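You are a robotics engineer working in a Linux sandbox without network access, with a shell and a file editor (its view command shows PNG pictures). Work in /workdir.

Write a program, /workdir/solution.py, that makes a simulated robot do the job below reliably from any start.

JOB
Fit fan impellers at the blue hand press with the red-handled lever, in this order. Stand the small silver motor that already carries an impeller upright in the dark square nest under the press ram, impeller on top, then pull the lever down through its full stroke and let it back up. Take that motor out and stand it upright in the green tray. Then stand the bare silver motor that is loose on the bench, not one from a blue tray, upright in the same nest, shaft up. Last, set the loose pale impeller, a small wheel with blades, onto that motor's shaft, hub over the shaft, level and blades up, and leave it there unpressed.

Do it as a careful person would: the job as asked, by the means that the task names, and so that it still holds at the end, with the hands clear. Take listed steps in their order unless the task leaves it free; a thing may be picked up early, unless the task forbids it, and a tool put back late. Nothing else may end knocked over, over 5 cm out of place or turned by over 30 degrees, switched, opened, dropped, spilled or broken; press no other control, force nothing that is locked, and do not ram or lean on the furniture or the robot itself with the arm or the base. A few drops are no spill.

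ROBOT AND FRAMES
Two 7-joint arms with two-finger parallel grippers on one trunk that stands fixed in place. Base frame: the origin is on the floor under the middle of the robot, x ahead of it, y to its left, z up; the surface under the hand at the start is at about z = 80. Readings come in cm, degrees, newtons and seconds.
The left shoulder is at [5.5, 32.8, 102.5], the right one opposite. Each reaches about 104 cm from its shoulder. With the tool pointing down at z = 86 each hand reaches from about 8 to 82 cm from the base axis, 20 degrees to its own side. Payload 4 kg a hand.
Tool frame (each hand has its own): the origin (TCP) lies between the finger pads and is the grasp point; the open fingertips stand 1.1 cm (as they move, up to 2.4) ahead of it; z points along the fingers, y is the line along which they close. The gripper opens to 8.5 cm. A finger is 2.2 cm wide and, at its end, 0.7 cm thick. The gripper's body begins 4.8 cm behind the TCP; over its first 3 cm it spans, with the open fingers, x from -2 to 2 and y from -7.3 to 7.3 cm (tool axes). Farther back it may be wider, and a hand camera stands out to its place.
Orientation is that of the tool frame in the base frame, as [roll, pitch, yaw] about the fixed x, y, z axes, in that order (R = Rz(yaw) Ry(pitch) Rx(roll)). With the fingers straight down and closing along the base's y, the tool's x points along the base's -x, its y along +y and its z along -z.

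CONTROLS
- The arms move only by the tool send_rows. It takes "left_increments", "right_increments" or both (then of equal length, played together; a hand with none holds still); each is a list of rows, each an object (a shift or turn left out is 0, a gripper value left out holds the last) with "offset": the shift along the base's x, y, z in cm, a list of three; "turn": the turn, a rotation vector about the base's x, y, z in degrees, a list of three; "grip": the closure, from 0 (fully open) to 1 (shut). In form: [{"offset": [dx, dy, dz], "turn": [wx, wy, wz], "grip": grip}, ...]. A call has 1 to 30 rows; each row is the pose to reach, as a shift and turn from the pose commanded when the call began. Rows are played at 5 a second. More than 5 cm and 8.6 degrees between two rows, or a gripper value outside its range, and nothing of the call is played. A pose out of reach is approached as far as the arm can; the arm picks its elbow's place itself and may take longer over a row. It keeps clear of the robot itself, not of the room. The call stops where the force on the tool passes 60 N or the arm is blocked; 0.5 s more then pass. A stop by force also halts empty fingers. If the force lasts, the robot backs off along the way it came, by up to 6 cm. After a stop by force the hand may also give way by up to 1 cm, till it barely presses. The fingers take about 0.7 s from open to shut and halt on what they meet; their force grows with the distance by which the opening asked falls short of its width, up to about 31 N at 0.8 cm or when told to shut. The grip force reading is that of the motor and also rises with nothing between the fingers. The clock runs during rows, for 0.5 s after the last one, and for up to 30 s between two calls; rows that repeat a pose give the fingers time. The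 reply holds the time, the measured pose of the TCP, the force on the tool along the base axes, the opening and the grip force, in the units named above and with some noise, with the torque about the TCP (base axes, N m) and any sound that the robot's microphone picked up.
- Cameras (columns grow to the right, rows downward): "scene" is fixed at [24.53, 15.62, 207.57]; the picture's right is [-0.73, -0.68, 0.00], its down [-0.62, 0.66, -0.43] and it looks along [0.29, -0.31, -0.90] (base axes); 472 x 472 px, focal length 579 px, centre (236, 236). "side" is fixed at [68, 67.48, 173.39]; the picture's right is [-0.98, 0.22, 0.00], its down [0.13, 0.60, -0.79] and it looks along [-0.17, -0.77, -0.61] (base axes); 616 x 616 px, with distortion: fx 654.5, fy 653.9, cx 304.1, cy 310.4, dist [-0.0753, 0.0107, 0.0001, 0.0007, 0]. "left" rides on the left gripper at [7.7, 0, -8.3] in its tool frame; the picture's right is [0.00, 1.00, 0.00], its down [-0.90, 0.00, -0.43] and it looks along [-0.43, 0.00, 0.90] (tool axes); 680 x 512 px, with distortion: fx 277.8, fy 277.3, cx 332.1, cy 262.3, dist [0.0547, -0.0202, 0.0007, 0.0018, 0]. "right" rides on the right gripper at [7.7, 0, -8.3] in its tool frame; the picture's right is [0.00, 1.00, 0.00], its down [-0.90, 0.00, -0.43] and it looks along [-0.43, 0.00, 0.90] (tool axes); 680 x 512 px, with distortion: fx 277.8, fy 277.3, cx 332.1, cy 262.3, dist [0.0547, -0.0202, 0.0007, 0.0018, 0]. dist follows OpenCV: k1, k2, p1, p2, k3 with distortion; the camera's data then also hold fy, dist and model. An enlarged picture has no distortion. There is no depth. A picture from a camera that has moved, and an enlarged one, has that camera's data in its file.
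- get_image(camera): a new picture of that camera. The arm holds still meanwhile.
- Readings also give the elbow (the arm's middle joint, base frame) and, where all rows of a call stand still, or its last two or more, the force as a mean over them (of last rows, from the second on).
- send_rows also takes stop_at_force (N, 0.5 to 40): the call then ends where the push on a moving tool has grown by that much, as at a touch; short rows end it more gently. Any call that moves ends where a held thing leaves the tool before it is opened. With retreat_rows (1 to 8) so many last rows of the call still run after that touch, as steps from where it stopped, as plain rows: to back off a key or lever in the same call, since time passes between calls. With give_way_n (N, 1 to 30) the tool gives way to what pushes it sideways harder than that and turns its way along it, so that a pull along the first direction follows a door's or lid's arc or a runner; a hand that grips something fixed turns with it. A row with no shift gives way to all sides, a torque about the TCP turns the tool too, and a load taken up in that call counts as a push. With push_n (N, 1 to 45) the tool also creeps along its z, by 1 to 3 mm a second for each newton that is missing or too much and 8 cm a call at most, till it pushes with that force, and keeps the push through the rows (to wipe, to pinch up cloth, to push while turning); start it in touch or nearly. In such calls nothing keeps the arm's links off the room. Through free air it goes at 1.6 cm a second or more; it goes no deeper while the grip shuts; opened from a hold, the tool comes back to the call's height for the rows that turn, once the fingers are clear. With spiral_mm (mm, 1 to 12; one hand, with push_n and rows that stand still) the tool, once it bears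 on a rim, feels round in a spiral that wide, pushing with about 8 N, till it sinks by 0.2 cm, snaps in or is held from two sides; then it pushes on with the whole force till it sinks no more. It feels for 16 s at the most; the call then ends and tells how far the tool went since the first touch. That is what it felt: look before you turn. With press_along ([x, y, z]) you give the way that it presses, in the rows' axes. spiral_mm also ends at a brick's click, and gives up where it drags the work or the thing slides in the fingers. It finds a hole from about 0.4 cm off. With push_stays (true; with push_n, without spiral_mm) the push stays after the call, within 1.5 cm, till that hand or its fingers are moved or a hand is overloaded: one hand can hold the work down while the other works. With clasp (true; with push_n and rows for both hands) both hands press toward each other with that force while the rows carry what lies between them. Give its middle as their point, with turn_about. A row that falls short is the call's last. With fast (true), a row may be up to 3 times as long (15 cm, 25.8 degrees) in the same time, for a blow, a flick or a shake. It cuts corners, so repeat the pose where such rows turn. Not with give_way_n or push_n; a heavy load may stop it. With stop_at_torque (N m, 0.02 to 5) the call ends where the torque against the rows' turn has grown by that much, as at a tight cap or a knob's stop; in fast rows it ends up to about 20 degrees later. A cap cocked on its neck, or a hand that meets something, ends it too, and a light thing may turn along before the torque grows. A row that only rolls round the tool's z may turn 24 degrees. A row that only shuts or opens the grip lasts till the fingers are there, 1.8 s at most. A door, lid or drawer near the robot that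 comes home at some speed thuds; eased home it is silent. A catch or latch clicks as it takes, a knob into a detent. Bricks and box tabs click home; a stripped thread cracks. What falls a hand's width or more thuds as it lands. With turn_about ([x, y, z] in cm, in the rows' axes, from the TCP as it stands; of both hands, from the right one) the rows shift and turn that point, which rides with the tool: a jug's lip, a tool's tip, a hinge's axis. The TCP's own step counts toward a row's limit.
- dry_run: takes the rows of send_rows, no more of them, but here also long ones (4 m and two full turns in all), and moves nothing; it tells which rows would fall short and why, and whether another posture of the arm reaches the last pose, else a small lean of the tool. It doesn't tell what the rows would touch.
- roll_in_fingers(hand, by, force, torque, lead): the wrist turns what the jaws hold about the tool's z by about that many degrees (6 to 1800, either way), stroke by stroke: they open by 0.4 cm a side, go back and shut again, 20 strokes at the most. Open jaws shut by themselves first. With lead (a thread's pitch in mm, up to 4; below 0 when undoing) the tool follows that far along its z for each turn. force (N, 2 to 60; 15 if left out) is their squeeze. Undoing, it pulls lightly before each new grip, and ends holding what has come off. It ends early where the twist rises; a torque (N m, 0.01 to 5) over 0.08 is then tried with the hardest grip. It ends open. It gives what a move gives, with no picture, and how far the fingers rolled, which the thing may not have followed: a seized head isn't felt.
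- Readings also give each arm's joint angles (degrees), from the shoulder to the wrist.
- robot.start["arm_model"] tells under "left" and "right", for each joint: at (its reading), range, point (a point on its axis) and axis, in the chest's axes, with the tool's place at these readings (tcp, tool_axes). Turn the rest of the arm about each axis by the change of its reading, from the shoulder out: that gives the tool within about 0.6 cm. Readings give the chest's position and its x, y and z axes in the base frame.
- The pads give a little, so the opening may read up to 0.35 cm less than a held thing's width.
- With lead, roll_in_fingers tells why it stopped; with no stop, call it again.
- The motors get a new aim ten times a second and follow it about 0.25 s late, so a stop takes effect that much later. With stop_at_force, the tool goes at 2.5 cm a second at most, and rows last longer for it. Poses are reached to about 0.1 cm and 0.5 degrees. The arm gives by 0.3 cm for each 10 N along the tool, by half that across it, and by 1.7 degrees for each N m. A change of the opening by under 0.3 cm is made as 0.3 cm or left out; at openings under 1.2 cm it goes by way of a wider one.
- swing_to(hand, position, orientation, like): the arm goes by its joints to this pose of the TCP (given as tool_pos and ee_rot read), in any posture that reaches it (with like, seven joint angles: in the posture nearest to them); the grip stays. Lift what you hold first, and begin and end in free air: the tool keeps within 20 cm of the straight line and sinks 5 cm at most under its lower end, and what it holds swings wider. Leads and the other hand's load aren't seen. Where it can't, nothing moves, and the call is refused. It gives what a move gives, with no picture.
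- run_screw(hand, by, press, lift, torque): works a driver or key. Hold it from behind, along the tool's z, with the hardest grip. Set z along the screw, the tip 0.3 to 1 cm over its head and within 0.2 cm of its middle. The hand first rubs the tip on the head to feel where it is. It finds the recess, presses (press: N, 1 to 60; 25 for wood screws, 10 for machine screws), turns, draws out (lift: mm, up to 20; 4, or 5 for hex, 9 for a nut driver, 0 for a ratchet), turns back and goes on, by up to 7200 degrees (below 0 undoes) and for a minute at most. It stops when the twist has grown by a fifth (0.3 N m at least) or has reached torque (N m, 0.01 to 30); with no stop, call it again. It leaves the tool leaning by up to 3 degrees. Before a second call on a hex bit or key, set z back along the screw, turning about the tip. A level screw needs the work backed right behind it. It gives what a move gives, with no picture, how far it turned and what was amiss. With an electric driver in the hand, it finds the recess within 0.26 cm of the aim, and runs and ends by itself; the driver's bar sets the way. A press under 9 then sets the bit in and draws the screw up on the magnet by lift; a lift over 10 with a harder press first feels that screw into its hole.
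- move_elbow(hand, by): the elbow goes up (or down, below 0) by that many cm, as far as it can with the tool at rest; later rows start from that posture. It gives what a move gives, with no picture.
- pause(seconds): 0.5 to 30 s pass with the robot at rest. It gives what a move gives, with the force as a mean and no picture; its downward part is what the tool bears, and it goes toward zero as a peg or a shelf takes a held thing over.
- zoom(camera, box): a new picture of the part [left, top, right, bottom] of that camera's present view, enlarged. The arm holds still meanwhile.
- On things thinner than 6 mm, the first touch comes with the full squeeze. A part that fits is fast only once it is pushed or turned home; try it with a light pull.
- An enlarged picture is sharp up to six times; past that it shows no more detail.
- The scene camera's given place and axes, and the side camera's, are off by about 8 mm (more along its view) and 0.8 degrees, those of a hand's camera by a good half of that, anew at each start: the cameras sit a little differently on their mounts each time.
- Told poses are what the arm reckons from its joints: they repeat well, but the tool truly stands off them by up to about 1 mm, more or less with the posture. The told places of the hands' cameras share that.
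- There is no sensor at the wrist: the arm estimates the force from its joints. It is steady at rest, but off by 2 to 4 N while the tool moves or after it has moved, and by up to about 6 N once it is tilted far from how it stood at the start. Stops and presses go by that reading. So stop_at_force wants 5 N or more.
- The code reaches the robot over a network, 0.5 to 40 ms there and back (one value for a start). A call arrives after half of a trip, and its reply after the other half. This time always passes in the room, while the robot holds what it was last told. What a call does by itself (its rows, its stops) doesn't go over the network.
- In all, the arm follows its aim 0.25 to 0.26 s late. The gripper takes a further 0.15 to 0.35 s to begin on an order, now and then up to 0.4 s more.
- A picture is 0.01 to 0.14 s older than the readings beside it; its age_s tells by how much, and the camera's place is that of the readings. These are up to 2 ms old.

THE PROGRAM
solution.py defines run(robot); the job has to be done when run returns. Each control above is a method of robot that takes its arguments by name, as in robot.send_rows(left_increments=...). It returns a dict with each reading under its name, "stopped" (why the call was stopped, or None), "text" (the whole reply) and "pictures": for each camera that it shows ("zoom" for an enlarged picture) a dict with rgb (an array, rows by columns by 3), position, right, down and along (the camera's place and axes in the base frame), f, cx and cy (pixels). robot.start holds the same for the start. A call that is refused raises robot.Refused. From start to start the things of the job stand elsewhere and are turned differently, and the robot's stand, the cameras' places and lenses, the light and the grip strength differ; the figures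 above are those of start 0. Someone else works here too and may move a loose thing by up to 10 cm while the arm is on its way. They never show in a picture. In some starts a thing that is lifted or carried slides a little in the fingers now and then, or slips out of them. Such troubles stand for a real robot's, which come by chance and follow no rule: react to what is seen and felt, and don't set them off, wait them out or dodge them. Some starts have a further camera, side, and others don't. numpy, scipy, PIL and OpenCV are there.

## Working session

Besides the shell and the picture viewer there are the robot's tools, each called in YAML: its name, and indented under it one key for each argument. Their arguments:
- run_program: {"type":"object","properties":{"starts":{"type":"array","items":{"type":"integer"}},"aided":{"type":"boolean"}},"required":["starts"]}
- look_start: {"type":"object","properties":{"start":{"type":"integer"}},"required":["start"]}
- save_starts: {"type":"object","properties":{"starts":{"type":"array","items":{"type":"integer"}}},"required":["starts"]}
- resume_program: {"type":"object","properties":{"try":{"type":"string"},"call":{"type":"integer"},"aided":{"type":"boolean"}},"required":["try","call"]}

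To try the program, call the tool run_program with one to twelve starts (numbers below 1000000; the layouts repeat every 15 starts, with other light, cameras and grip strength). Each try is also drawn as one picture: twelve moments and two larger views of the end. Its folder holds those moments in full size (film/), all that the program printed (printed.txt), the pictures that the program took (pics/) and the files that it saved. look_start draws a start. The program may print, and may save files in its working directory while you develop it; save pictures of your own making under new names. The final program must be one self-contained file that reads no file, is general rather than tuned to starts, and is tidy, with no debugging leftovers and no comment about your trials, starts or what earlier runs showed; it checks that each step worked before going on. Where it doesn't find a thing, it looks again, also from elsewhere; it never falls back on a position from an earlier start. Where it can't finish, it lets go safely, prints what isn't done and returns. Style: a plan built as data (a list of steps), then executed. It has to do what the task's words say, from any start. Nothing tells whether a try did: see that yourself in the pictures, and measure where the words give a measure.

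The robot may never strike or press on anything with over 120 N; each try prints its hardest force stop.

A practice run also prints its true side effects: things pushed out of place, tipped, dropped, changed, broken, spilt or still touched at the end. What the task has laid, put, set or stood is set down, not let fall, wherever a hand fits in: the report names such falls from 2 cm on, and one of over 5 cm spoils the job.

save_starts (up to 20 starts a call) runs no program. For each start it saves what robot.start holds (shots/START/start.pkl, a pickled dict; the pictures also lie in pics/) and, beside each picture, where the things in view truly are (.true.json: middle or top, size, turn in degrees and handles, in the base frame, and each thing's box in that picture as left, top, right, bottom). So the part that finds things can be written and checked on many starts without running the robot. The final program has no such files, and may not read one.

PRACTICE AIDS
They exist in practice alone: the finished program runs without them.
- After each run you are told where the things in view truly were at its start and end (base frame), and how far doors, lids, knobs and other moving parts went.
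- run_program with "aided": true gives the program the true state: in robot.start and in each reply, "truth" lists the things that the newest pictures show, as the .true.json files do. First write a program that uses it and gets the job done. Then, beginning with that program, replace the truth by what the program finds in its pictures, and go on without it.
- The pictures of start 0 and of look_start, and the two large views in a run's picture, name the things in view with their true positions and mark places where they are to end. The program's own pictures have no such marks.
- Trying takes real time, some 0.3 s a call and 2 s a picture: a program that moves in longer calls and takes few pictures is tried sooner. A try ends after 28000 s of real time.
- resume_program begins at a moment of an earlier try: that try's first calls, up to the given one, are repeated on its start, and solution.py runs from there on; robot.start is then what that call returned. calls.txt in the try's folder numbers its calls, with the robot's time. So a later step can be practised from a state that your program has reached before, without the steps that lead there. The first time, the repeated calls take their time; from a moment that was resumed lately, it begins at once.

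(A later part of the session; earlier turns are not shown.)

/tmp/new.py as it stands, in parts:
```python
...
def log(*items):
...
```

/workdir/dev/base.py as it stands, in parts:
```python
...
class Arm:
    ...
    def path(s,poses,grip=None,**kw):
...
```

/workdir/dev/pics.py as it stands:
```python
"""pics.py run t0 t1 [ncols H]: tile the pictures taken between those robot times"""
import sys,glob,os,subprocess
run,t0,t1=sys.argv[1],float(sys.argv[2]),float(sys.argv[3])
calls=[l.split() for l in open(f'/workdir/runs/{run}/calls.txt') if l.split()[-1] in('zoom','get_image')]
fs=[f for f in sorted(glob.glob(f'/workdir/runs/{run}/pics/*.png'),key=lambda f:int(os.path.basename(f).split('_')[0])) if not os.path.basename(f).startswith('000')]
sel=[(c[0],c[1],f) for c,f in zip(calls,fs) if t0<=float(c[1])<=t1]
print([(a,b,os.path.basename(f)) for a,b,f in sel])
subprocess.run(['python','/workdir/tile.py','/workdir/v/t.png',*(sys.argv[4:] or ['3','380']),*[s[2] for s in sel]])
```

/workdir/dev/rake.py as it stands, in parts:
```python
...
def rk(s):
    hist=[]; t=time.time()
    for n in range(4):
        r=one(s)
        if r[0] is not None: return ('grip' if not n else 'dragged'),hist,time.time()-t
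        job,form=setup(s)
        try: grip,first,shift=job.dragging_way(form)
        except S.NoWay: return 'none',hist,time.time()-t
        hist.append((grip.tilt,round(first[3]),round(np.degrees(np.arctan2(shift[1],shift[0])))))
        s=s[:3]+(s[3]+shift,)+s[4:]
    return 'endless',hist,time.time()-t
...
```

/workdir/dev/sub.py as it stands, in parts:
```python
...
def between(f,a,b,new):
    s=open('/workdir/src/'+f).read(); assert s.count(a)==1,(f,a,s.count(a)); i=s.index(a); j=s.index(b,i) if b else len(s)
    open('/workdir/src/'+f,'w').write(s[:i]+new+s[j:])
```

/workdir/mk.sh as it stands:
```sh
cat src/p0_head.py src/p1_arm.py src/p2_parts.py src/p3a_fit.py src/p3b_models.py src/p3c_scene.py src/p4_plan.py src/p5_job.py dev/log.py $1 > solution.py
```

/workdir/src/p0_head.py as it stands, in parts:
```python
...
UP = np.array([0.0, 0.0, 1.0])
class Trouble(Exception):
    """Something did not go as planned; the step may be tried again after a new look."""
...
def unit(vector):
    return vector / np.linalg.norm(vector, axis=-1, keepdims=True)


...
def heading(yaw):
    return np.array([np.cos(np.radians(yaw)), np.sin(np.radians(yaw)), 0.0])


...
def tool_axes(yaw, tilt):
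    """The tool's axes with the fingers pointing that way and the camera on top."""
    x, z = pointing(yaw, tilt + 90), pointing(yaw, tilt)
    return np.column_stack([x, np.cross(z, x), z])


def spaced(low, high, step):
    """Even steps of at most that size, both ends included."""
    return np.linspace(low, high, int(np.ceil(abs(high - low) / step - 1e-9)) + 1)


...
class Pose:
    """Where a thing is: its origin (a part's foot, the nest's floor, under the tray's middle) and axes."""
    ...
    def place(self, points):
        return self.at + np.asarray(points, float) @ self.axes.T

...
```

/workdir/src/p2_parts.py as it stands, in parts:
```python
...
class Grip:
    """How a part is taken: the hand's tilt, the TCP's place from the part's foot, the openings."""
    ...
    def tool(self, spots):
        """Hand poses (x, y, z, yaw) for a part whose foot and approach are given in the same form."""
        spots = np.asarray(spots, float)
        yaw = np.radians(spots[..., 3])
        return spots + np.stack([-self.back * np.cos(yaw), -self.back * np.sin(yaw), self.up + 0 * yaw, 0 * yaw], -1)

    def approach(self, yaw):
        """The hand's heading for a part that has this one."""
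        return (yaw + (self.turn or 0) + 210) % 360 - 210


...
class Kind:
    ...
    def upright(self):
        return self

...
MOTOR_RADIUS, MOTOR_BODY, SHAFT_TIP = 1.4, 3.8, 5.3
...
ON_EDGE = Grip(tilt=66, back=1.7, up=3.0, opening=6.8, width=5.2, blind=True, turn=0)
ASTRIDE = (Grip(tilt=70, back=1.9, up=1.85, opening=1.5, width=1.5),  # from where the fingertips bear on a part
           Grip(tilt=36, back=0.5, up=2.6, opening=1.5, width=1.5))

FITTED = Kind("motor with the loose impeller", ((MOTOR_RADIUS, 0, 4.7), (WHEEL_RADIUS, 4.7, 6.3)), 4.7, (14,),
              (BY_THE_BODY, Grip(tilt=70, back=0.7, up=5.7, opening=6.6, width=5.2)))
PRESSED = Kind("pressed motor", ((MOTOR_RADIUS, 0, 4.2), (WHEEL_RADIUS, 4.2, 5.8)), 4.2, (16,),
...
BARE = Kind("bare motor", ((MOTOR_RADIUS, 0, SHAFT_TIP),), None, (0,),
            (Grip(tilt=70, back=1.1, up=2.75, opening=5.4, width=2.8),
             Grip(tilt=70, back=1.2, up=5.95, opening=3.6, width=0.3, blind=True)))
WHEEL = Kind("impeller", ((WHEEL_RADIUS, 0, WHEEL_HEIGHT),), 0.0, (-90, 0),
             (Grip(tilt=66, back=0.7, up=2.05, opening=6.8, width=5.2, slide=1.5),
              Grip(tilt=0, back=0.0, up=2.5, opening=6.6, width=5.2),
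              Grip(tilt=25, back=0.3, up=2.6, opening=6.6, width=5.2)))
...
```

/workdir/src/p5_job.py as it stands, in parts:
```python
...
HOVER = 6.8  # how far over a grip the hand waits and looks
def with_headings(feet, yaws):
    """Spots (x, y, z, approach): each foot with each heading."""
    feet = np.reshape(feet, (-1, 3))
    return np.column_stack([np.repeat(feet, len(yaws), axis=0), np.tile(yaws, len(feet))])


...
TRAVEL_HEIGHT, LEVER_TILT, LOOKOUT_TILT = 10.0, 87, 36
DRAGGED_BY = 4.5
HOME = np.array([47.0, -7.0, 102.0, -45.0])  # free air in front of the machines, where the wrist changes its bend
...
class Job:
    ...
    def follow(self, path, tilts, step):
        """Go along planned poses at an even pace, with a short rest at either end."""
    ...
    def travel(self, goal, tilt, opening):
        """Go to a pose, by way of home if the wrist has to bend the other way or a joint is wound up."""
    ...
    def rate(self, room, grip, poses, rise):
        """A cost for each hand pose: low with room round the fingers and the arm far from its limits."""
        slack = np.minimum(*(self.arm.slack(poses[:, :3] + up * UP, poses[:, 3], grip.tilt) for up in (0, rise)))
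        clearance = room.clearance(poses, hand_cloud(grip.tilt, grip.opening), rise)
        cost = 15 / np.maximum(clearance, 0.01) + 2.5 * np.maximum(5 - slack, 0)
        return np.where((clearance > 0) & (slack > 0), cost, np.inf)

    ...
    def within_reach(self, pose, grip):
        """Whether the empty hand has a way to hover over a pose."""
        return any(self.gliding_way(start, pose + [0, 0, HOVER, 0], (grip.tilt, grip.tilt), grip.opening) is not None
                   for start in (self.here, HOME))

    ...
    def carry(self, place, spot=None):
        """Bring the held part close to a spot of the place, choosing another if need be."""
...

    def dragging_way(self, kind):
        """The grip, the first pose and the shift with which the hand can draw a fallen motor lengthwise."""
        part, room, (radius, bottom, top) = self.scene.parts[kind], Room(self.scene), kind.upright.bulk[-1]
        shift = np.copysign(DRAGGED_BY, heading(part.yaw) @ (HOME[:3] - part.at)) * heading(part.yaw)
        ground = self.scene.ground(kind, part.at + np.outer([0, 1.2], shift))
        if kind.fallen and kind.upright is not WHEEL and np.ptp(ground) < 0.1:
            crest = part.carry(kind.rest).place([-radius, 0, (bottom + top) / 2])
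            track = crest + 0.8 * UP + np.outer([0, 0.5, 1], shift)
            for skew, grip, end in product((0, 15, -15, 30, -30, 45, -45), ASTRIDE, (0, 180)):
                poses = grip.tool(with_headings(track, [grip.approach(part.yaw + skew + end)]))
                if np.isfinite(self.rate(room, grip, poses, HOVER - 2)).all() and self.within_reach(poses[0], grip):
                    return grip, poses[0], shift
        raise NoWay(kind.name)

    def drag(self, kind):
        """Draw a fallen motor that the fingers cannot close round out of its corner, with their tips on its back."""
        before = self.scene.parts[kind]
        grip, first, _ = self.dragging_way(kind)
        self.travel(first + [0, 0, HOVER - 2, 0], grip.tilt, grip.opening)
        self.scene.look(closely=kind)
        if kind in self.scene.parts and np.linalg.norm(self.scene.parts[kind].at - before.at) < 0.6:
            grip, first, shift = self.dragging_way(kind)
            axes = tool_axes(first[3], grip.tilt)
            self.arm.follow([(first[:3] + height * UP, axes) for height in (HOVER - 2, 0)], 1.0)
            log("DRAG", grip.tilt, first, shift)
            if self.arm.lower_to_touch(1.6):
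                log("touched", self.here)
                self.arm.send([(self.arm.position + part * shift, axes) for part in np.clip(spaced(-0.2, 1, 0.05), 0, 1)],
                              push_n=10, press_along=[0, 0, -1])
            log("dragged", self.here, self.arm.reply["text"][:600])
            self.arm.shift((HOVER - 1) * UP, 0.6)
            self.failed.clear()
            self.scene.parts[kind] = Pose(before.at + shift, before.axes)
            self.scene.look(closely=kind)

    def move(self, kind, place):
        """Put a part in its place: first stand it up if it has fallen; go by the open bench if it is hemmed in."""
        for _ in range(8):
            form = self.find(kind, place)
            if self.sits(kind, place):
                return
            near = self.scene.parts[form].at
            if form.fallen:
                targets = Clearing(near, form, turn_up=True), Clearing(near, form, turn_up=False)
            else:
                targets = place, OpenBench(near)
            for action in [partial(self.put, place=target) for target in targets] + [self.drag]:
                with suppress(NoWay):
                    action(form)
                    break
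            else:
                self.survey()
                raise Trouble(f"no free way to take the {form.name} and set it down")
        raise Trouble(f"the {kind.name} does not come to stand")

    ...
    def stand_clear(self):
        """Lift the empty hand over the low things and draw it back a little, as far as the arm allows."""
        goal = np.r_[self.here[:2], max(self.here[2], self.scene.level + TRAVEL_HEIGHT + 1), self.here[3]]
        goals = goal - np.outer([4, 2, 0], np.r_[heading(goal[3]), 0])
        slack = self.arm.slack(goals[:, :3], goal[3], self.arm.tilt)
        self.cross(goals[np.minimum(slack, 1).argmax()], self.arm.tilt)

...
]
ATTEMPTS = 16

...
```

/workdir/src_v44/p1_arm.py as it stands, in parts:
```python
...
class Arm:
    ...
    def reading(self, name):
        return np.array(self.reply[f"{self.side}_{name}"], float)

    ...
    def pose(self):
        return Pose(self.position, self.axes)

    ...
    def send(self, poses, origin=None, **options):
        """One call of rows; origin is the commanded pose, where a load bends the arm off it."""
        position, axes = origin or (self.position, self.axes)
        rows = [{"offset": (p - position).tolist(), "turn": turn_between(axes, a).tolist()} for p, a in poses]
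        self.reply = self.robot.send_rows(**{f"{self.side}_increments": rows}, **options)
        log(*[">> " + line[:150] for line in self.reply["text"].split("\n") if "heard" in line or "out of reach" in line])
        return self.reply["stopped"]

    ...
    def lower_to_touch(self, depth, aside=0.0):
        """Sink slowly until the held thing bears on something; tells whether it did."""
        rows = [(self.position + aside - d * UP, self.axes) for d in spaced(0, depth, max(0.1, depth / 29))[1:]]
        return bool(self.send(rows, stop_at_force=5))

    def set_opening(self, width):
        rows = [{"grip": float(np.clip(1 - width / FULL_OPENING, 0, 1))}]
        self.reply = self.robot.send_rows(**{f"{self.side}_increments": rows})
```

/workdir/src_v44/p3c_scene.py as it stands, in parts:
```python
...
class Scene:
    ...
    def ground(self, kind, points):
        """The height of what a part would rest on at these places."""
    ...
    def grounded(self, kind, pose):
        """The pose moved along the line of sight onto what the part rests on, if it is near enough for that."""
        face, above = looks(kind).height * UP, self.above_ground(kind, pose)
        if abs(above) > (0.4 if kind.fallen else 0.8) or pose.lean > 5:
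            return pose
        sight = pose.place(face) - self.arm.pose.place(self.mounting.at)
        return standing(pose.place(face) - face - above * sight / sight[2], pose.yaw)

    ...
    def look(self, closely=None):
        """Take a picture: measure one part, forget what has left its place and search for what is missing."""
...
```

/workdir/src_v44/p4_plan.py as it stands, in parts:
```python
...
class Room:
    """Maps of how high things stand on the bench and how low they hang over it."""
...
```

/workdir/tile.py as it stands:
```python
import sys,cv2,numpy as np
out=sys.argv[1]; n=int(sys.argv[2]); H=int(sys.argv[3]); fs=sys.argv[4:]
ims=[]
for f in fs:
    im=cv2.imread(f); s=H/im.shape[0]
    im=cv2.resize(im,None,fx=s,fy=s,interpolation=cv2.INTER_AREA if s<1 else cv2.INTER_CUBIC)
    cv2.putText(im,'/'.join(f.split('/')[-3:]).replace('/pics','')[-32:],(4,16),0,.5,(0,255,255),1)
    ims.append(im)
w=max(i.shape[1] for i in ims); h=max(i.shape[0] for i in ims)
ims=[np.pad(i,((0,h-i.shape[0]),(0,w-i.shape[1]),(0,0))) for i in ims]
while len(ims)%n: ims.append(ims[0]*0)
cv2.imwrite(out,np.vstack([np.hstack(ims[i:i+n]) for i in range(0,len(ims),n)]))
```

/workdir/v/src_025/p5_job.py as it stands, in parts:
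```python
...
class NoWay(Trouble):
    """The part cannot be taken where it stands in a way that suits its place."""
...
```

```bash
cd /workdir && cat > /tmp/ed.py <<'EOF'
import sys; sys.path.insert(0,'dev'); from sub import *
between('p2_parts.py','ASTRIDE = (','\nFITTED = Kind','''HOOKS = (Grip(tilt=66, back=1.75, up=2.0, opening=1.2, width=1.2),  # from the lowest edge of the fingertips
         Grip(tilt=36, back=0.5, up=2.6, opening=1.2, width=1.2))
''')
between('p5_job.py','    def dragging_way(','    def move(self','''    def dragging_way(self, kind):
        """The grip, the first pose and the shift with which the hand can draw a fallen motor lengthwise."""
        part, room, (radius, bottom, top) = self.scene.parts[kind], Room(self.scene), kind.upright.bulk[-1]
        sense = np.copysign(1, heading(part.yaw) @ (HOME[:3] - part.at))
        shift = sense * DRAGGED_BY * heading(part.yaw)
        if kind.fallen and kind.upright is not WHEEL and not np.ptp(self.scene.ground(kind, part.at + [0 * UP, shift])):
            trailing = bottom if sense > 0 else MOTOR_BODY if kind.upright is BARE else top
            edge = part.carry(kind.rest).place([-radius, 0, trailing])
            track = edge + 0.9 * UP + np.outer([0, 0.5, 1], shift) - unit(shift)
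            for skew, grip, end in product((0, 15, -15, 30, -30, 45, -45), HOOKS, (0, 180)):
                poses = grip.tool(with_headings(track, [grip.approach(part.yaw + skew + end)]))
                if np.isfinite(self.rate(room, grip, poses, HOVER - 2)).all() and self.within_reach(poses[0], grip):
                    return grip, poses[0], shift
        raise NoWay(kind.name)

    def drag(self, kind):
        """Draw out a fallen motor that the fingers cannot close round, with their tips over its far edge."""
        before = self.scene.parts[kind]
        grip, first, _ = self.dragging_way(kind)
        self.travel(first + [0, 0, HOVER - 2, 0], grip.tilt, grip.opening)
        self.scene.look(closely=kind)
        if kind in self.scene.parts and np.linalg.norm(self.scene.parts[kind].at - before.at) < 0.6:
            grip, first, shift = self.dragging_way(kind)
            axes = tool_axes(first[3], grip.tilt)
            self.arm.follow([(first[:3] + height * UP, axes) for height in (HOVER - 2, 0)], 1.0)
            log("DRAG", grip.tilt, first, shift)
            if self.arm.lower_to_touch(2.6):
                log("touched", self.here)
                self.arm.wipe(shift, 8)
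            log("dragged", self.here, self.arm.reading("force"))
            self.failed.clear()
            self.scene.parts[kind] = Pose(before.at + shift, before.axes)
            self.stand_clear()
            self.scene.look(closely=kind)

''')
sub('p5_job.py',('DRAGGED_BY = 4.5','DRAGGED_BY = 5.0'))
sub('p1_arm.py',('''    def set_opening(self, width):
''','''    def wipe(self, offset, force):
        """From a touch, go by a level offset while bearing down with that force; then lift off."""
        rows = [(self.position + max(part, 0) * offset, self.axes) for part in spaced(-0.2, 1, 0.05)]
        self.send(rows, push_n=force, press_along=(-UP).tolist())
        log("wiped", self.position, self.reading("force"))
        self.send([(self.position + height * UP, self.axes) for height in spaced(0.4, 3.2, 0.4)])

    def set_opening(self, width):
'''))
EOF
python /tmp/ed.py && sh mk.sh && time python dev/rake.py | grep -v "'dragged', \["; sh mkm.sh '{"edge bare motor": (-2.5, 0.5, -11, -9.8, 1.2)}'
```

```text
Counter({'grip': 148, 'dragged': 36, 'none': 22}) max t 2.983120918273926
127 pressed True [ -1.6 -23.1  -3.8] 27 ('none', []) 0.7
128 bare mo True [  2.8 -23.   -3.8] 159 ('none', []) 0.3
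129 bare mo True [ 3.6 11.1 -3.8] 83 ('none', []) 0.3
130 bare mo True [  4.5 -23.5  -3.8] 17 ('none', []) 0.3
131 bare mo True [  1.2 -23.8  -3.8] 170 ('none', []) 0.3
131 bare mo True [ -5.  -26.6  -3.8] 86 ('none', []) 0.3
134 bare mo True [ -5.9 -28.4  -3.8] 69 ('none', []) 0.3
137 motor w True [  2.8 -23.2  -3.8] 11 ('none', [(66, -19, -169)]) 1.0
124 pressed True [ -1.4 -11.2  -3.8] -55 ('none', []) 0.7
125 bare mo True [ 1.9 -3.9 -0.8] -130 ('none', []) 0.3
127 motor w True [  1.6 -14.8  -3.8] -98 ('none', []) 0.4
127 bare mo True [ 0.9 -4.8 -0.8] -166 ('none', []) 0.3
128 bare mo True [ 2.2 -4.1 -0.8] 25 ('none', []) 0.3
133 bare mo True [ 1.8 -1.1  0.5] -83 ('none', []) 0.9
137 motor w True [  2.7 -12.1  -3.8] 108 ('none', []) 0.4
137 pressed True [  4.1 -12.8  -3.8] 115 ('none', [(66, -20, 115)]) 1.4
138 bare mo True [  2.9 -12.3  -3.8] -82 ('none', []) 0.3
127 pressed True [ 2.3 -3.6 -0.8] 28 ('none', []) 0.7
131 impelle False [1.  0.3 0.5] 112 ('none', []) 0.0
136 pressed False [ 2.  -5.2 -0.8] -61 ('none', []) 0.0
136 pressed True [  2.6 -12.2  -3.8] -64 ('none', []) 0.6
138 impelle False [1.1 0.1 0.5] -124 ('none', []) 0.0
real	1m11.710s
user	2m12.799s
sys	0m8.599s
```

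```bash
cd /workdir && cat > /tmp/ed.py <<'EOF'
import sys; sys.path.insert(0,'dev'); from sub import *
sub('p5_job.py',('''            track = edge + 0.9 * UP + np.outer([0, 0.5, 1], shift) - unit(shift)
            for skew, grip, end in product((0, 15, -15, 30, -30, 45, -45), HOOKS, (0, 180)):
                poses = grip.tool(with_headings(track, [grip.approach(part.yaw + skew + end)]))
''','''            track = edge + 0.9 * UP + np.outer([0, 0.5, 1], shift)
            for beyond, skew, grip, end in product((1, -1), (0, 15, -15, 30, -30, 45, -45), HOOKS, (0, 180)):
                poses = grip.tool(with_headings(track - beyond * unit(shift), [grip.approach(part.yaw + skew + end)]))
'''))
EOF
python /tmp/ed.py && sh mk.sh && time python dev/rake.py | grep -v "'dragged', \["; sh mkm.sh '{"edge bare motor": (-2.5, 0.5, -11, -9.8, 1.2)}'
```

```text
Counter({'grip': 148, 'dragged': 42, 'none': 15, 'endless': 1}) max t 2.7004270553588867
129 bare mo True [ 3.6 11.1 -3.8] 83 ('none', []) 0.3
130 bare mo True [  4.5 -23.5  -3.8] 17 ('none', []) 0.4
131 bare mo True [  1.2 -23.8  -3.8] 170 ('none', []) 0.4
131 bare mo True [ -5.  -26.6  -3.8] 86 ('none', []) 0.4
134 bare mo True [ -5.9 -28.4  -3.8] 69 ('endless', [(66, -66, -111), (66, -81, 69), (66, -66, -111), (66, -81, 69)]) 1.9
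137 motor w True [  2.8 -23.2  -3.8] 11 ('none', [(66, -19, -169)]) 1.1
124 pressed True [ -1.4 -11.2  -3.8] -55 ('none', []) 0.7
127 motor w True [  1.6 -14.8  -3.8] -98 ('none', []) 1.0
133 bare mo True [ 1.8 -1.1  0.5] -83 ('none', []) 0.9
137 motor w True [  2.7 -12.1  -3.8] 108 ('none', []) 0.4
137 pressed True [  4.1 -12.8  -3.8] 115 ('none', [(66, -20, 115)]) 1.5
138 bare mo True [  2.9 -12.3  -3.8] -82 ('none', []) 0.3
131 impelle False [1.  0.3 0.5] 112 ('none', []) 0.0
136 pressed False [ 2.  -5.2 -0.8] -61 ('none', []) 0.0
136 pressed True [  2.6 -12.2  -3.8] -64 ('none', []) 0.7
138 impelle False [1.1 0.1 0.5] -124 ('none', []) 0.0
real	1m17.915s
user	2m23.565s
sys	0m9.963s
```

run_program:
  starts: [167,169,170]

```text
start 167: the program ran to its end; ended at 661 s after 394 calls; force stops 0; side effects: none; picture: runs/046_start167/film.png
truly, at the start (base frame, cm): motor with loose impeller middle [56.8, 9.9, 82.6], turned 165.0 degrees; arbor press nest top [68.0, 3.0, 83.8], turned -90.0 degrees; arbor press lever middle [74.5, -3.0, 116.3], turned to -0.0 degrees (shut 0.0, open 100.0); passed tray top [50.0, -42.3, 80.4], turned -102.0 degrees; untested small motor middle [64.5, -7.0, 82.6], turned 7.0 degrees; unchecked impeller middle [50.0, -22.0, 80.8], turned -64.0 degrees; motor tester ram middle [70.0, -30.0, 103.9], slid to 0.0 (shut 0.0, open 8.5); passed tray middle [50.0, -42.3, 81.5], turned -102.0 degrees; impeller middle [56.8, 9.9, 85.5], slid to 0.0 (shut 0.0, open 0.5); motor tester power switch middle [67.5, -42.7, 84.8], turned to 0.0 degrees (shut 0.0, open 70.0); arbor press ram middle [68.0, 3.0, 106.5], slid to -0.0 (shut 0.0, open 6.0); motor tester start button middle [68.1, -48.0, 84.5], slid to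 -0.0 (shut 0.0, open 0.4)
truly, at the end (base frame, cm): motor with loose impeller middle [52.7, -47.2, 83.0], turned 126.0 degrees; arbor press nest top [68.0, 3.0, 83.8], turned -90.0 degrees; arbor press lever middle [74.5, -3.0, 116.3], turned to -0.0 degrees (shut 0.0, open 100.0); passed tray top [50.0, -42.3, 80.4], turned -102.0 degrees; untested small motor middle [68.2, 3.1, 86.4], turned 81.0 degrees; unchecked impeller middle [68.2, 3.1, 89.9], turned -42.0 degrees; arbor press ram middle [68.0, 3.0, 106.5], slid to 0.0 (shut 0.0, open 6.0); motor tester ram middle [70.0, -30.0, 103.9], slid to 0.0 (shut 0.0, open 8.5); motor bench tools drawer middle [42.0, -23.0, 69.0], slid to 0.0 (shut 0.0, open 35.2); motor reject tray middle [40.0, -68.7, 82.5], turned 0.0 degrees
truly, parts that move: arbor press lever turns from 0 (shut) to 100 (open) degrees: -0 at the start, -0 to 100 on the way, -0 at the end; motor tester ram slides from 0 (shut) to 85 (open) mm: 0 at the start, 0 to 0 on the way, 0 at the end; impeller slides from 0 (shut) to 5 (open) mm: 0 at the start, 0 to 5 on the way, 5 at the end; motor tester power switch turns from 0 (shut) to 70 (open) degrees: 0 at the start, 0 to 0 on the way, 0 at the end; arbor press ram slides from 0 (shut) to 60 (open) mm: -0 at the start, -0 to 60 on the way, 0 at the end; motor tester start button slides from 0 (shut) to 4 (open) mm: -0 at the start, -0 to -0 on the way, -0 at the end; impeller balancer power switch turns from 0 (shut) to 70 (open) degrees: 0 at the start, 0 to 0 on the way, 0 at the end; motor bench tools drawer slides from 0 (shut) to 352 (open) mm: 0 at the start, 0 to 0 on the way, 0 at the end
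Trouble while trying to stand the bare motor in the nest: practice mishap.
Trouble while trying to stand the bare motor in the nest: the arm was stopped: stopped in row 12 (left hand): the held thing left the tool; the commanded pose is now the measured one.
The job is done.

start 169: the program ran to its end; ended at 7787 s after 4545 calls; force stops 0; side effects: motor new tipped; untested small motor was let fall 5 cm into its place; picture: runs/046_start169/film.png
truly, at the start (base frame, cm): motor with loose impeller middle [59.3, 27.4, 82.6], turned 174.0 degrees; arbor press nest top [68.0, 8.0, 83.8], turned -90.0 degrees; arbor press lever middle [74.5, 2.0, 116.3], turned to -0.0 degrees (shut 0.0, open 100.0); passed tray top [35.1, -25.1, 80.4], turned 153.0 degrees; untested small motor middle [43.4, -8.0, 82.6], turned -25.0 degrees; unchecked impeller middle [50.0, -0.7, 80.8], turned 171.0 degrees; passed tray middle [35.1, -25.1, 81.5], turned 153.0 degrees; motor reject tray middle [40.0, -47.8, 82.5], turned 0.0 degrees; motor tester ram middle [70.0, -25.0, 103.9], slid to 0.0 (shut 0.0, open 8.5); impeller middle [59.3, 27.4, 85.5], slid to 0.0 (shut 0.0, open 0.5); arbor press ram middle [68.0, 8.0, 106.5], slid to -0.0 (shut 0.0, open 6.0); motor tester power switch middle [67.5, -37.7, 84.8], turned to 0.0 degrees (shut 0.0, open 70.0); motor tester start button middle [68.1, -43.0, 84.5], slid to -0.0 (shut 0.0, open 0.4)
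truly, at the end (base frame, cm): motor with loose impeller middle [41.1, -32.0, 83.0], turned 134.0 degrees; arbor press nest top [68.0, 8.0, 83.8], turned -90.0 degrees; arbor press lever middle [74.5, 2.0, 116.3], turned to -0.0 degrees (shut 0.0, open 100.0); passed tray top [35.1, -25.1, 80.4], turned 153.0 degrees; untested small motor middle [68.4, -2.3, 81.4], turned 83.0 degrees; unchecked impeller middle [50.0, -0.7, 80.8], turned 171.0 degrees; arbor press ram middle [68.0, 8.0, 106.5], slid to 0.0 (shut 0.0, open 6.0); motor tester ram middle [70.0, -25.0, 103.9], slid to 0.0 (shut 0.0, open 8.5); motor bench tools drawer middle [42.0, -18.0, 69.0], slid to 0.0 (shut 0.0, open 35.2); motor tester power switch middle [67.5, -37.7, 84.8], turned to 0.0 degrees (shut 0.0, open 70.0); impeller middle [41.1, -32.0, 85.4], slid to 0.5 (shut 0.0, open 0.5); passed tray middle [35.1, -25.1, 81.5], turned 153.0 degrees; to check tray middle [38.0, -72.8, 81.5], turned -90.0 degrees; motor tester start button middle [68.1, -43.0, 84.5], slid to -0.0 (shut 0.0, open 0.4); motor reject tray middle [40.0, -47.8, 82.5], turned 0.0 degrees
truly, parts that move: arbor press lever turns from 0 (shut) to 100 (open) degrees: -0 at the start, -0 to 100 on the way, -0 at the end; motor tester ram slides from 0 (shut) to 85 (open) mm: 0 at the start, 0 to 0 on the way, 0 at the end; impeller slides from 0 (shut) to 5 (open) mm: 0 at the start, 0 to 5 on the way, 5 at the end; arbor press ram slides from 0 (shut) to 60 (open) mm: -0 at the start, -0 to 60 on the way, 0 at the end; motor tester power switch turns from 0 (shut) to 70 (open) degrees: 0 at the start, 0 to 0 on the way, 0 at the end; motor tester start button slides from 0 (shut) to 4 (open) mm: -0 at the start, -0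 to -0 on the way, -0 at the end; impeller balancer power switch turns from 0 (shut) to 70 (open) degrees: 0 at the start, 0 to 0 on the way, 0 at the end; motor bench tools drawer slides from 0 (shut) to 352 (open) mm: 0 at the start, 0 to 0 on the way, 0 at the end
Trouble while trying to stand the bare motor in the nest: practice mishap.
Trouble while trying to stand the bare motor in the nest: the bare motor does not come to stand.
Trouble while trying to stand the bare motor in the nest: the bare motor does not come to stand.
Trouble while trying to stand the bare motor in the nest: the bare motor does not come to stand.
Trouble while trying to stand the bare motor in the nest: the bare motor does not come to stand.
Trouble while trying to stand the bare motor in the nest: the bare motor does not come to stand.
Trouble while trying to stand the bare motor in the nest: the bare motor does not come to stand.
Trouble while trying to stand the bare motor in the nest: the bare motor does not come to stand.
Trouble while trying to stand the bare motor in the nest: the bare motor does not come to stand.
Trouble while trying to stand the bare motor in the nest: the bare motor does not come to stand.
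Trouble while trying to stand the bare motor in the nest: the bare motor does not come to stand.
Trouble while trying to stand the bare motor in the nest: the bare motor does not come to stand.
Trouble while trying to stand the bare motor in the nest: the bare motor does not come to stand.
Trouble while trying to stand the bare motor in the nest: the bare motor does not come to stand.
Trouble while trying to stand the bare motor in the nest: the bare motor does not come to stand.
Trouble while trying to stand the bare motor in the nest: the bare motor does not come to stand.
Not done: stand the bare motor in the nest; measure where its shaft stands; set the loose impeller on that shaft; take the hand away.

start 170: the program ran to its end; ended at 268 s after 168 calls; force stops 0; side effects: none; picture: runs/046_start170/film.png
truly, at the start (base frame, cm): motor with loose impeller middle [60.0, 19.8, 82.6], turned -91.0 degrees; arbor press nest top [73.0, 13.0, 83.8], turned -90.0 degrees; arbor press lever middle [79.5, 7.0, 116.3], turned to -0.0 degrees (shut 0.0, open 100.0); passed tray top [36.9, -6.4, 80.4], turned 83.0 degrees; untested small motor middle [40.8, 12.5, 82.6], turned 114.0 degrees; unchecked impeller middle [54.9, -0.2, 80.8], turned 118.0 degrees; motor reject tray middle [45.0, -44.3, 82.5], turned 0.0 degrees; impeller middle [60.0, 19.8, 85.5], slid to 0.0 (shut 0.0, open 0.5); motor tester ram middle [75.0, -20.0, 103.9], slid to 0.0 (shut 0.0, open 8.5); arbor press ram middle [73.0, 13.0, 106.5], slid to -0.0 (shut 0.0, open 6.0); passed tray middle [36.9, -6.4, 81.5], turned 83.0 degrees; motor tester power switch middle [72.5, -32.7, 84.8], turned to 0.0 degrees (shut 0.0, open 70.0)
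truly, at the end (base frame, cm): motor with loose impeller middle [36.8, -12.0, 83.0], turned 175.0 degrees; arbor press nest top [73.0, 13.0, 83.8], turned -90.0 degrees; arbor press lever middle [79.5, 7.0, 116.3], turned to -0.0 degrees (shut 0.0, open 100.0); passed tray top [36.9, -6.4, 80.4], turned 83.0 degrees; untested small motor middle [73.0, 13.1, 86.4], turned -178.0 degrees; unchecked impeller middle [72.9, 13.1, 89.9], turned -154.0 degrees; arbor press ram middle [73.0, 13.0, 106.5], slid to 0.0 (shut 0.0, open 6.0); passed tray middle [36.9, -6.4, 81.5], turned 83.0 degrees; impeller middle [36.8, -12.0, 85.4], slid to 0.5 (shut 0.0, open 0.5); motor tester ram middle [75.0, -20.0, 103.9], slid to 0.0 (shut 0.0, open 8.5); motor bench tools drawer middle [47.0, -13.0, 69.0], slid to 0.0 (shut 0.0, open 35.2); to check tray middle [43.0, -69.3, 81.5], turned -90.0 degrees
truly, parts that move: arbor press lever turns from 0 (shut) to 100 (open) degrees: -0 at the start, -0 to 100 on the way, -0 at the end; impeller slides from 0 (shut) to 5 (open) mm: 0 at the start, 0 to 5 on the way, 5 at the end; motor tester ram slides from 0 (shut) to 85 (open) mm: 0 at the start, 0 to 0 on the way, 0 at the end; arbor press ram slides from 0 (shut) to 60 (open) mm: -0 at the start, -0 to 60 on the way, 0 at the end; motor tester power switch turns from 0 (shut) to 70 (open) degrees: 0 at the start, 0 to 0 on the way, 0 at the end; impeller balancer power switch turns from 0 (shut) to 70 (open) degrees: 0 at the start, 0 to 0 on the way, 0 at the end; motor bench tools drawer slides from 0 (shut) to 352 (open) mm: 0 at the start, 0 to 0 on the way, 0 at the end; motor tester start button slides from 0 (shut) to 4 (open) mm: -0 at the start, -0 to -0 on the way,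 -0 at the end
Trouble while trying to stand the bare motor in the nest: practice mishap.
The job is done.
```

```bash
cd /workdir && for s in 169 167; do echo == $s; grep -v "candidate\|no fit" runs/046_start$s/log.txt | grep -A400 MISHAP | grep "MISHAP\|TROUBLE\|TAKEN\|snapped fallen\|STOP\|DRAG\|touched\|dragged\|wiped\|>>" | cut -c1-160 | head -36; done; grep -n "" runs/046_start169/calls.txt | sed -n 128,150p | cut -c1-260
```

```text
== 169
178 MISHAP edge bare motor [-0.74 -10.45 2.75]
178 TROUBLE Trouble('practice mishap') [66.14 -2.32 86.16 1.56] 70.10 5.37 ['move:1722', '_put_and_knock:1993', 'put:1656', '_carry_and_park:2093', '_carry_and_
183    snapped fallen bare motor [68.31 -2.18 80.10]
222    snapped fallen bare motor [68.74 -2.61 79.41]
287    snapped fallen bare motor [68.72 -2.62 79.44]
351    snapped fallen bare motor [68.75 -2.62 79.39]
415    snapped fallen bare motor [68.77 -2.59 79.42]
478    snapped fallen bare motor [68.79 -2.58 79.44]
541    snapped fallen bare motor [68.75 -2.62 79.42]
605    snapped fallen bare motor [68.77 -2.61 79.40]
642 TROUBLE Trouble('the bare motor does not come to stand') [69.16 -2.67 89.87 -5.52] 65.90 1.21 ['move:1727']
678    snapped fallen bare motor [68.73 -2.61 79.40]
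744    snapped fallen bare motor [68.75 -2.62 79.41]
809    snapped fallen bare motor [68.74 -2.67 79.41]
874    snapped fallen bare motor [68.75 -2.62 79.44]
937    snapped fallen bare motor [68.76 -2.57 79.42]
1001    snapped fallen bare motor [68.74 -2.58 79.43]
1066    snapped fallen bare motor [68.74 -2.55 79.39]
1130    snapped fallen bare motor [68.77 -2.54 79.38]
1164 TROUBLE Trouble('the bare motor does not come to stand') [69.20 -2.58 89.91 -5.78] 66.20 1.23 ['move:1727']
1198    snapped fallen bare motor [68.77 -2.57 79.41]
1262    snapped fallen bare motor [68.76 -2.59 79.34]
1325    snapped fallen bare motor [68.76 -2.55 79.39]
1391    snapped fallen bare motor [68.72 -2.58 79.40]
1454    snapped fallen bare motor [68.77 -2.62 79.41]
1519    snapped fallen bare motor [68.80 -2.56 79.38]
1583    snapped fallen bare motor [68.79 -2.64 79.40]
1647    snapped fallen bare motor [68.72 -2.62 79.41]
1685 TROUBLE Trouble('the bare motor does not come to stand') [69.08 -2.71 89.87 -5.91] 66.10 1.21 ['move:1727']
1721    snapped fallen bare motor [68.70 -2.66 79.42]
1783    snapped fallen bare motor [68.72 -2.67 79.42]
1847    snapped fallen bare motor [68.77 -2.56 79.42]
1912    snapped fallen bare motor [68.70 -2.61 79.39]
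1974    snapped fallen bare motor [68.72 -2.58 79.41]
2036    snapped fallen bare motor [68.74 -2.62 79.41]
2099    snapped fallen bare motor [68.74 -2.55 79.37]
== 167
232 MISHAP edge bare motor [0.32 -10.50 2.75]
232 TROUBLE Trouble('practice mishap') [67.41 -7.22 87.08 -7.42] 70.20 5.44 ['move:1722', '_put_and_knock:1993', 'put:1656', '_carry_and_park:2093', '_carry_and
237    snapped fallen bare motor [70.70 -7.10 80.09]
249    snapped fallen bare motor [70.71 -7.09 80.09]
251 DRAG 66 [71.11 -7.05 85.79 5.32] [-4.98 -0.46 -0.00]
256 touched [71.15 -7.13 84.07 5.43]
262 wiped [66.53 -7.46 83.91] [3.70 1.60 7.90]
264 dragged [66.12 -7.54 86.16 5.43] [-1.00 1.10 -2.20]
303    snapped fallen bare motor [65.42 -7.18 80.09]
372    snapped fallen bare motor [65.39 -7.24 80.09]
407    snapped fallen bare motor [65.44 -7.63 80.09]
409 DRAG 66 [65.84 -7.60 85.79 5.29] [-4.98 -0.46 -0.00]
414 touched [65.93 -7.58 84.04 5.24]
420 wiped [61.18 -8.02 83.93] [4.30 0.80 7.30]
422 dragged [60.82 -8.04 86.31 5.20] [0.10 0.90 -2.70]
458    snapped fallen bare motor [60.12 -7.68 80.09]
484    snapped fallen bare motor [60.31 -8.05 80.09]
493 TAKEN fallen bare motor 0 2.28 5.32
512    snapped fallen bare motor [45.20 1.26 80.09]
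525    snapped fallen bare motor [45.23 1.45 80.09]
531 TAKEN fallen bare motor -26 2.85 2.69
583 TAKEN bare motor 70 2.75 2.69
586 STOP stopped in row 12 (left hand): the held thing left the tool; the commanded pose is now the measured one 1 [61.71 3.48 89.08] 0.00
586 TROUBLE Trouble('the arm was stopped: stopped in row 12 (left hand): the held thing left the tool; the commanded pose is now the measured one') [61.71 3.48 
601 TAKEN bare motor 70 2.75 2.72
634 TAKEN impeller 66 2.05 5.17
128:128 212.5 s pause
129:129 212.5 s zoom
130:130 217.0 s pause
131:131 217.0 s zoom
132:132 221.9 s pause
133:133 222.0 s zoom
134:134 225.3 s send_rows
135:135 226.3 s pause
136:136 226.3 s get_image
137:137 228.9 s send_rows
138:138 229.9 s pause
139:139 229.9 s get_image
140:140 233.1 s send_rows
141:141 236.6 s send_rows
142:142 238.3 s move_elbow
143:143 240.6 s swing_to
144:144 242.8 s swing_to
145:145 245.1 s swing_to
146:146 247.5 s swing_to
147:147 251.1 s send_rows
148:148 252.1 s pause
149:149 252.1 s get_image
150:150 253.1 s pause
```

```bash
cd /workdir && python dev/pics.py 046_start169 178 224 4 300 >/dev/null 2>&1; ls runs/046_start169/pics | wc -l
```

```text
2454
```

View /workdir/v/t.png

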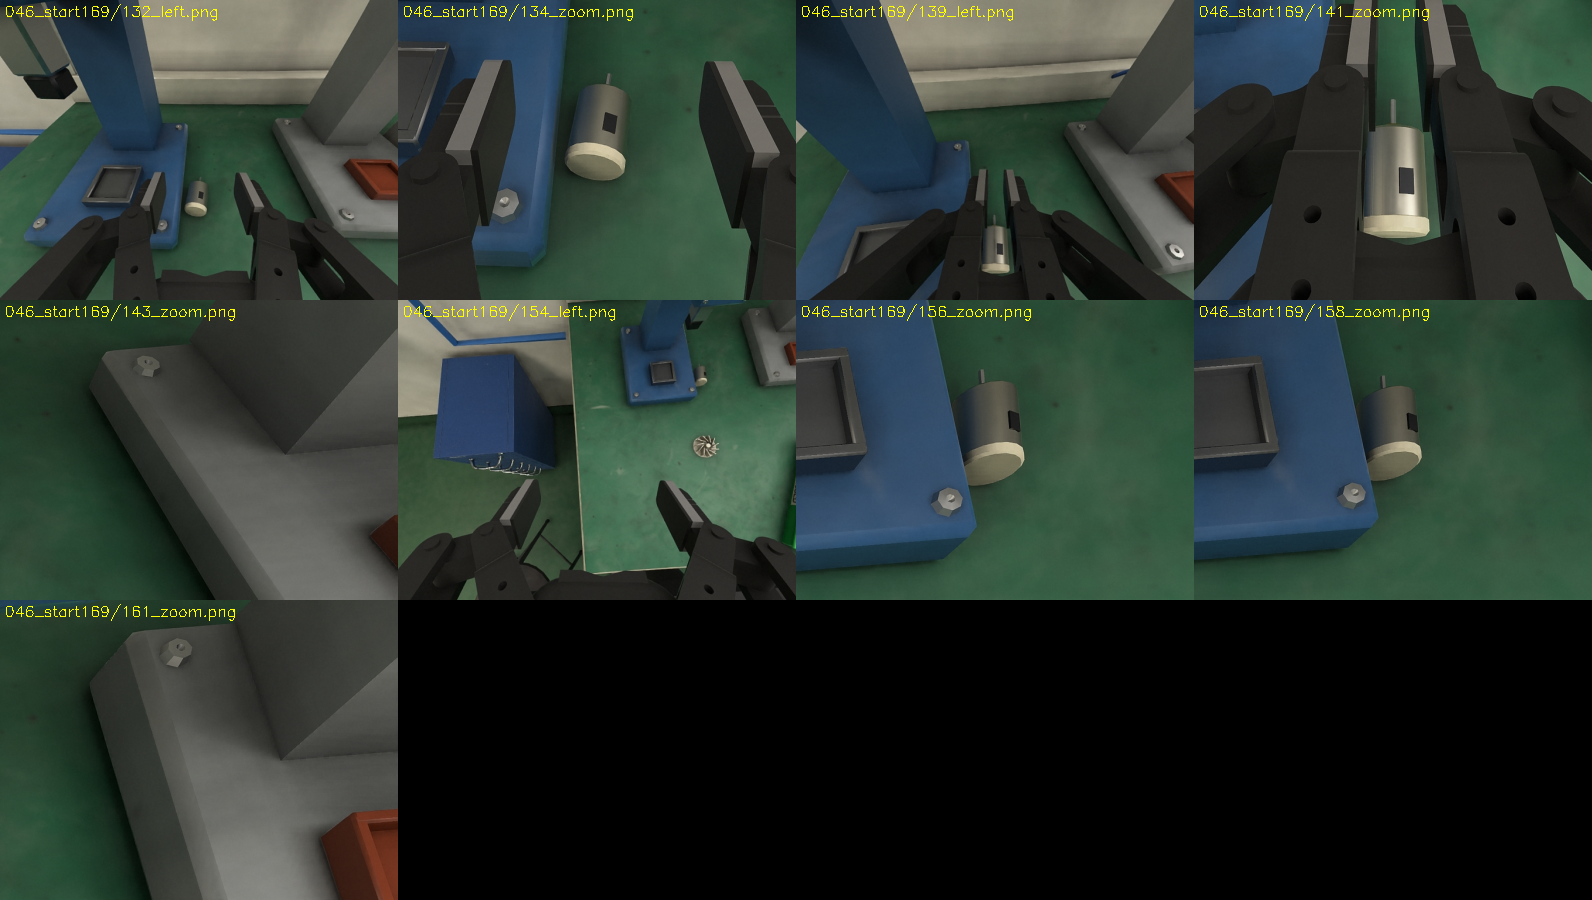

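```bash
cd /workdir && rm -rf runs/046_start169/pics && cat > /tmp/ed.py <<'EOF'
import sys; sys.path.insert(0,'dev'); from sub import *
between('p2_parts.py','HOOKS = (','\nFITTED = Kind','''HOOKS = (Grip(tilt=66, back=1.75, up=2.0, opening=5.0, width=1.2),  # from the lowest edge of the fingertips
         Grip(tilt=36, back=0.5, up=2.6, opening=5.0, width=1.2))
''')
between('p5_job.py','    def dragging_way(','    def move(self','''    def dragging_way(self, kind):
        """The grip, and the hand's first and last pose, for drawing a fallen motor lengthwise toward the robot."""
        part, room, (radius, bottom, top) = self.scene.parts[kind], Room(self.scene), kind.upright.bulk[-1]
        sense = np.copysign(1, heading(part.yaw) @ (HOME[:3] - part.at))
        shift = sense * DRAGGED_BY * heading(part.yaw)
        if kind.fallen and kind.upright is not WHEEL and not np.ptp(self.scene.ground(kind, part.at + [0 * UP, shift])):
            trailing = bottom if sense > 0 else MOTOR_BODY if kind.upright is BARE else top
            edge = part.carry(kind.rest).place([-radius, 0, trailing])
            track = edge + 0.9 * UP + np.outer([0, 0.5, 1], shift)
            for beyond, skew, grip, end in product((1, -1), (0, 15, -15, 30, -30, 45, -45), HOOKS, (0, 180)):
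                poses = grip.tool(with_headings(track - beyond * unit(shift), [grip.approach(part.yaw + skew + end)]))
                costs = self.rate(room, replace(grip, opening=grip.width), poses, 1.0)
                if np.isfinite(costs).all() and self.within_reach(poses[-1], grip):
                    return grip, poses[0], poses[-1]
        raise NoWay(kind.name)

    def drag(self, kind):
        """Draw out a fallen motor that the fingers cannot close round, with their tips over its far edge."""
        grip, _, viewpoint = self.dragging_way(kind)
        self.travel(viewpoint + [0, 0, HOVER, 0], grip.tilt, grip.opening)
        self.scene.look(closely=kind)
        if kind not in self.scene.parts:
            raise Trouble(f"the {kind.name} is not where it was")
        grip, first, last = self.dragging_way(kind)
        self.travel(last + [0, 0, HOVER, 0], grip.tilt, grip.width)
        axes, shift = tool_axes(first[3], grip.tilt), (last - first)[:3]
        self.arm.follow([(last[:3] + UP, axes), (first[:3] + UP, axes), (first[:3], axes)], 0.8)
        log("DRAG", grip.tilt, first, shift)
        if not self.arm.lower_to_touch(2.6):
            raise Trouble(f"the fingers missed the {kind.name}")
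        log("touched", self.here)
        self.arm.wipe(shift, 8)
        self.failed.clear()
        self.scene.parts[kind].at += shift
        self.travel(last + [0, 0, HOVER, 0], grip.tilt, grip.opening)
        self.scene.look(closely=kind)

''')
sub('p5_job.py',('ATTEMPTS = 16','ATTEMPTS = 12'))
sub('p3c_scene.py',('''        if abs(above) > (0.4 if kind.fallen else 0.8) or pose.lean > 5:
''','''        if not -0.8 < above < (0.4 if kind.fallen else 0.8) or pose.lean > 5:
'''))
s=open('dev/rake.py').read()
s=s.replace("try: grip,first,shift=job.dragging_way(form)","try: grip,first,last=job.dragging_way(form); shift=(last-first)[:3]")
open('dev/rake.py','w').write(s)
EOF
python /tmp/ed.py && sh mk.sh && time python dev/rake.py | grep -v "'dragged', \["; sh mkm.sh '{"edge bare motor": (-2.5, 0.5, -11, -9.8, 1.2)}'; df -h /workdir | tail -1
```

```text
Counter({'grip': 148, 'dragged': 41, 'none': 16, 'endless': 1}) max t 3.1947014331817627
129 bare mo True [ 3.6 11.1 -3.8] 83 ('none', []) 0.3
130 bare mo True [  4.5 -23.5  -3.8] 17 ('none', []) 0.4
131 pressed True [  2.7 -22.8  -3.8] 27 ('none', []) 1.4
131 bare mo True [  1.2 -23.8  -3.8] 170 ('none', []) 0.4
131 bare mo True [ -5.  -26.6  -3.8] 86 ('none', []) 0.4
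134 bare mo True [ -5.9 -28.4  -3.8] 69 ('endless', [(66, -66, -111), (66, -66, 69), (66, -66, -111), (66, -66, 69)]) 2.7
137 motor w True [  2.8 -23.2  -3.8] 11 ('none', []) 1.4
137 motor w True [ -6.7 -29.   -3.8] -119 ('none', []) 0.9
124 pressed True [ -1.4 -11.2  -3.8] -55 ('none', []) 0.6
133 bare mo True [ 1.8 -1.1  0.5] -83 ('none', []) 0.8
137 motor w True [  2.7 -12.1  -3.8] 108 ('none', []) 0.4
137 pressed True [  4.1 -12.8  -3.8] 115 ('none', [(66, -20, 115)]) 1.6
138 bare mo True [  2.9 -12.3  -3.8] -82 ('none', []) 0.3
131 impelle False [1.  0.3 0.5] 112 ('none', []) 0.0
136 pressed False [ 2.  -5.2 -0.8] -61 ('none', []) 0.0
136 pressed True [  2.6 -12.2  -3.8] -64 ('none', []) 0.7
138 impelle False [1.1 0.1 0.5] -124 ('none', []) 0.0
/dev/vda        252G  7.0G   75G   9% /
real	1m19.331s
user	2m25.107s
sys	0m10.664s
```

```bash
cd /workdir && cat > /tmp/ed.py <<'EOF'
import sys; sys.path.insert(0,'dev'); from sub import *
sub('p5_job.py',('''            raise Trouble(f"the {kind.name} is not where it was")
        grip, first''','''            return
        grip, first'''))
EOF
python /tmp/ed.py && sh mkm.sh '{"edge bare motor": (-2.5, 0.5, -11, -9.8, 1.2), "edge pressed motor": (-1.5, 1.5, -11.8, -10.8, 1.6)}'
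```

```text
(no output)
```

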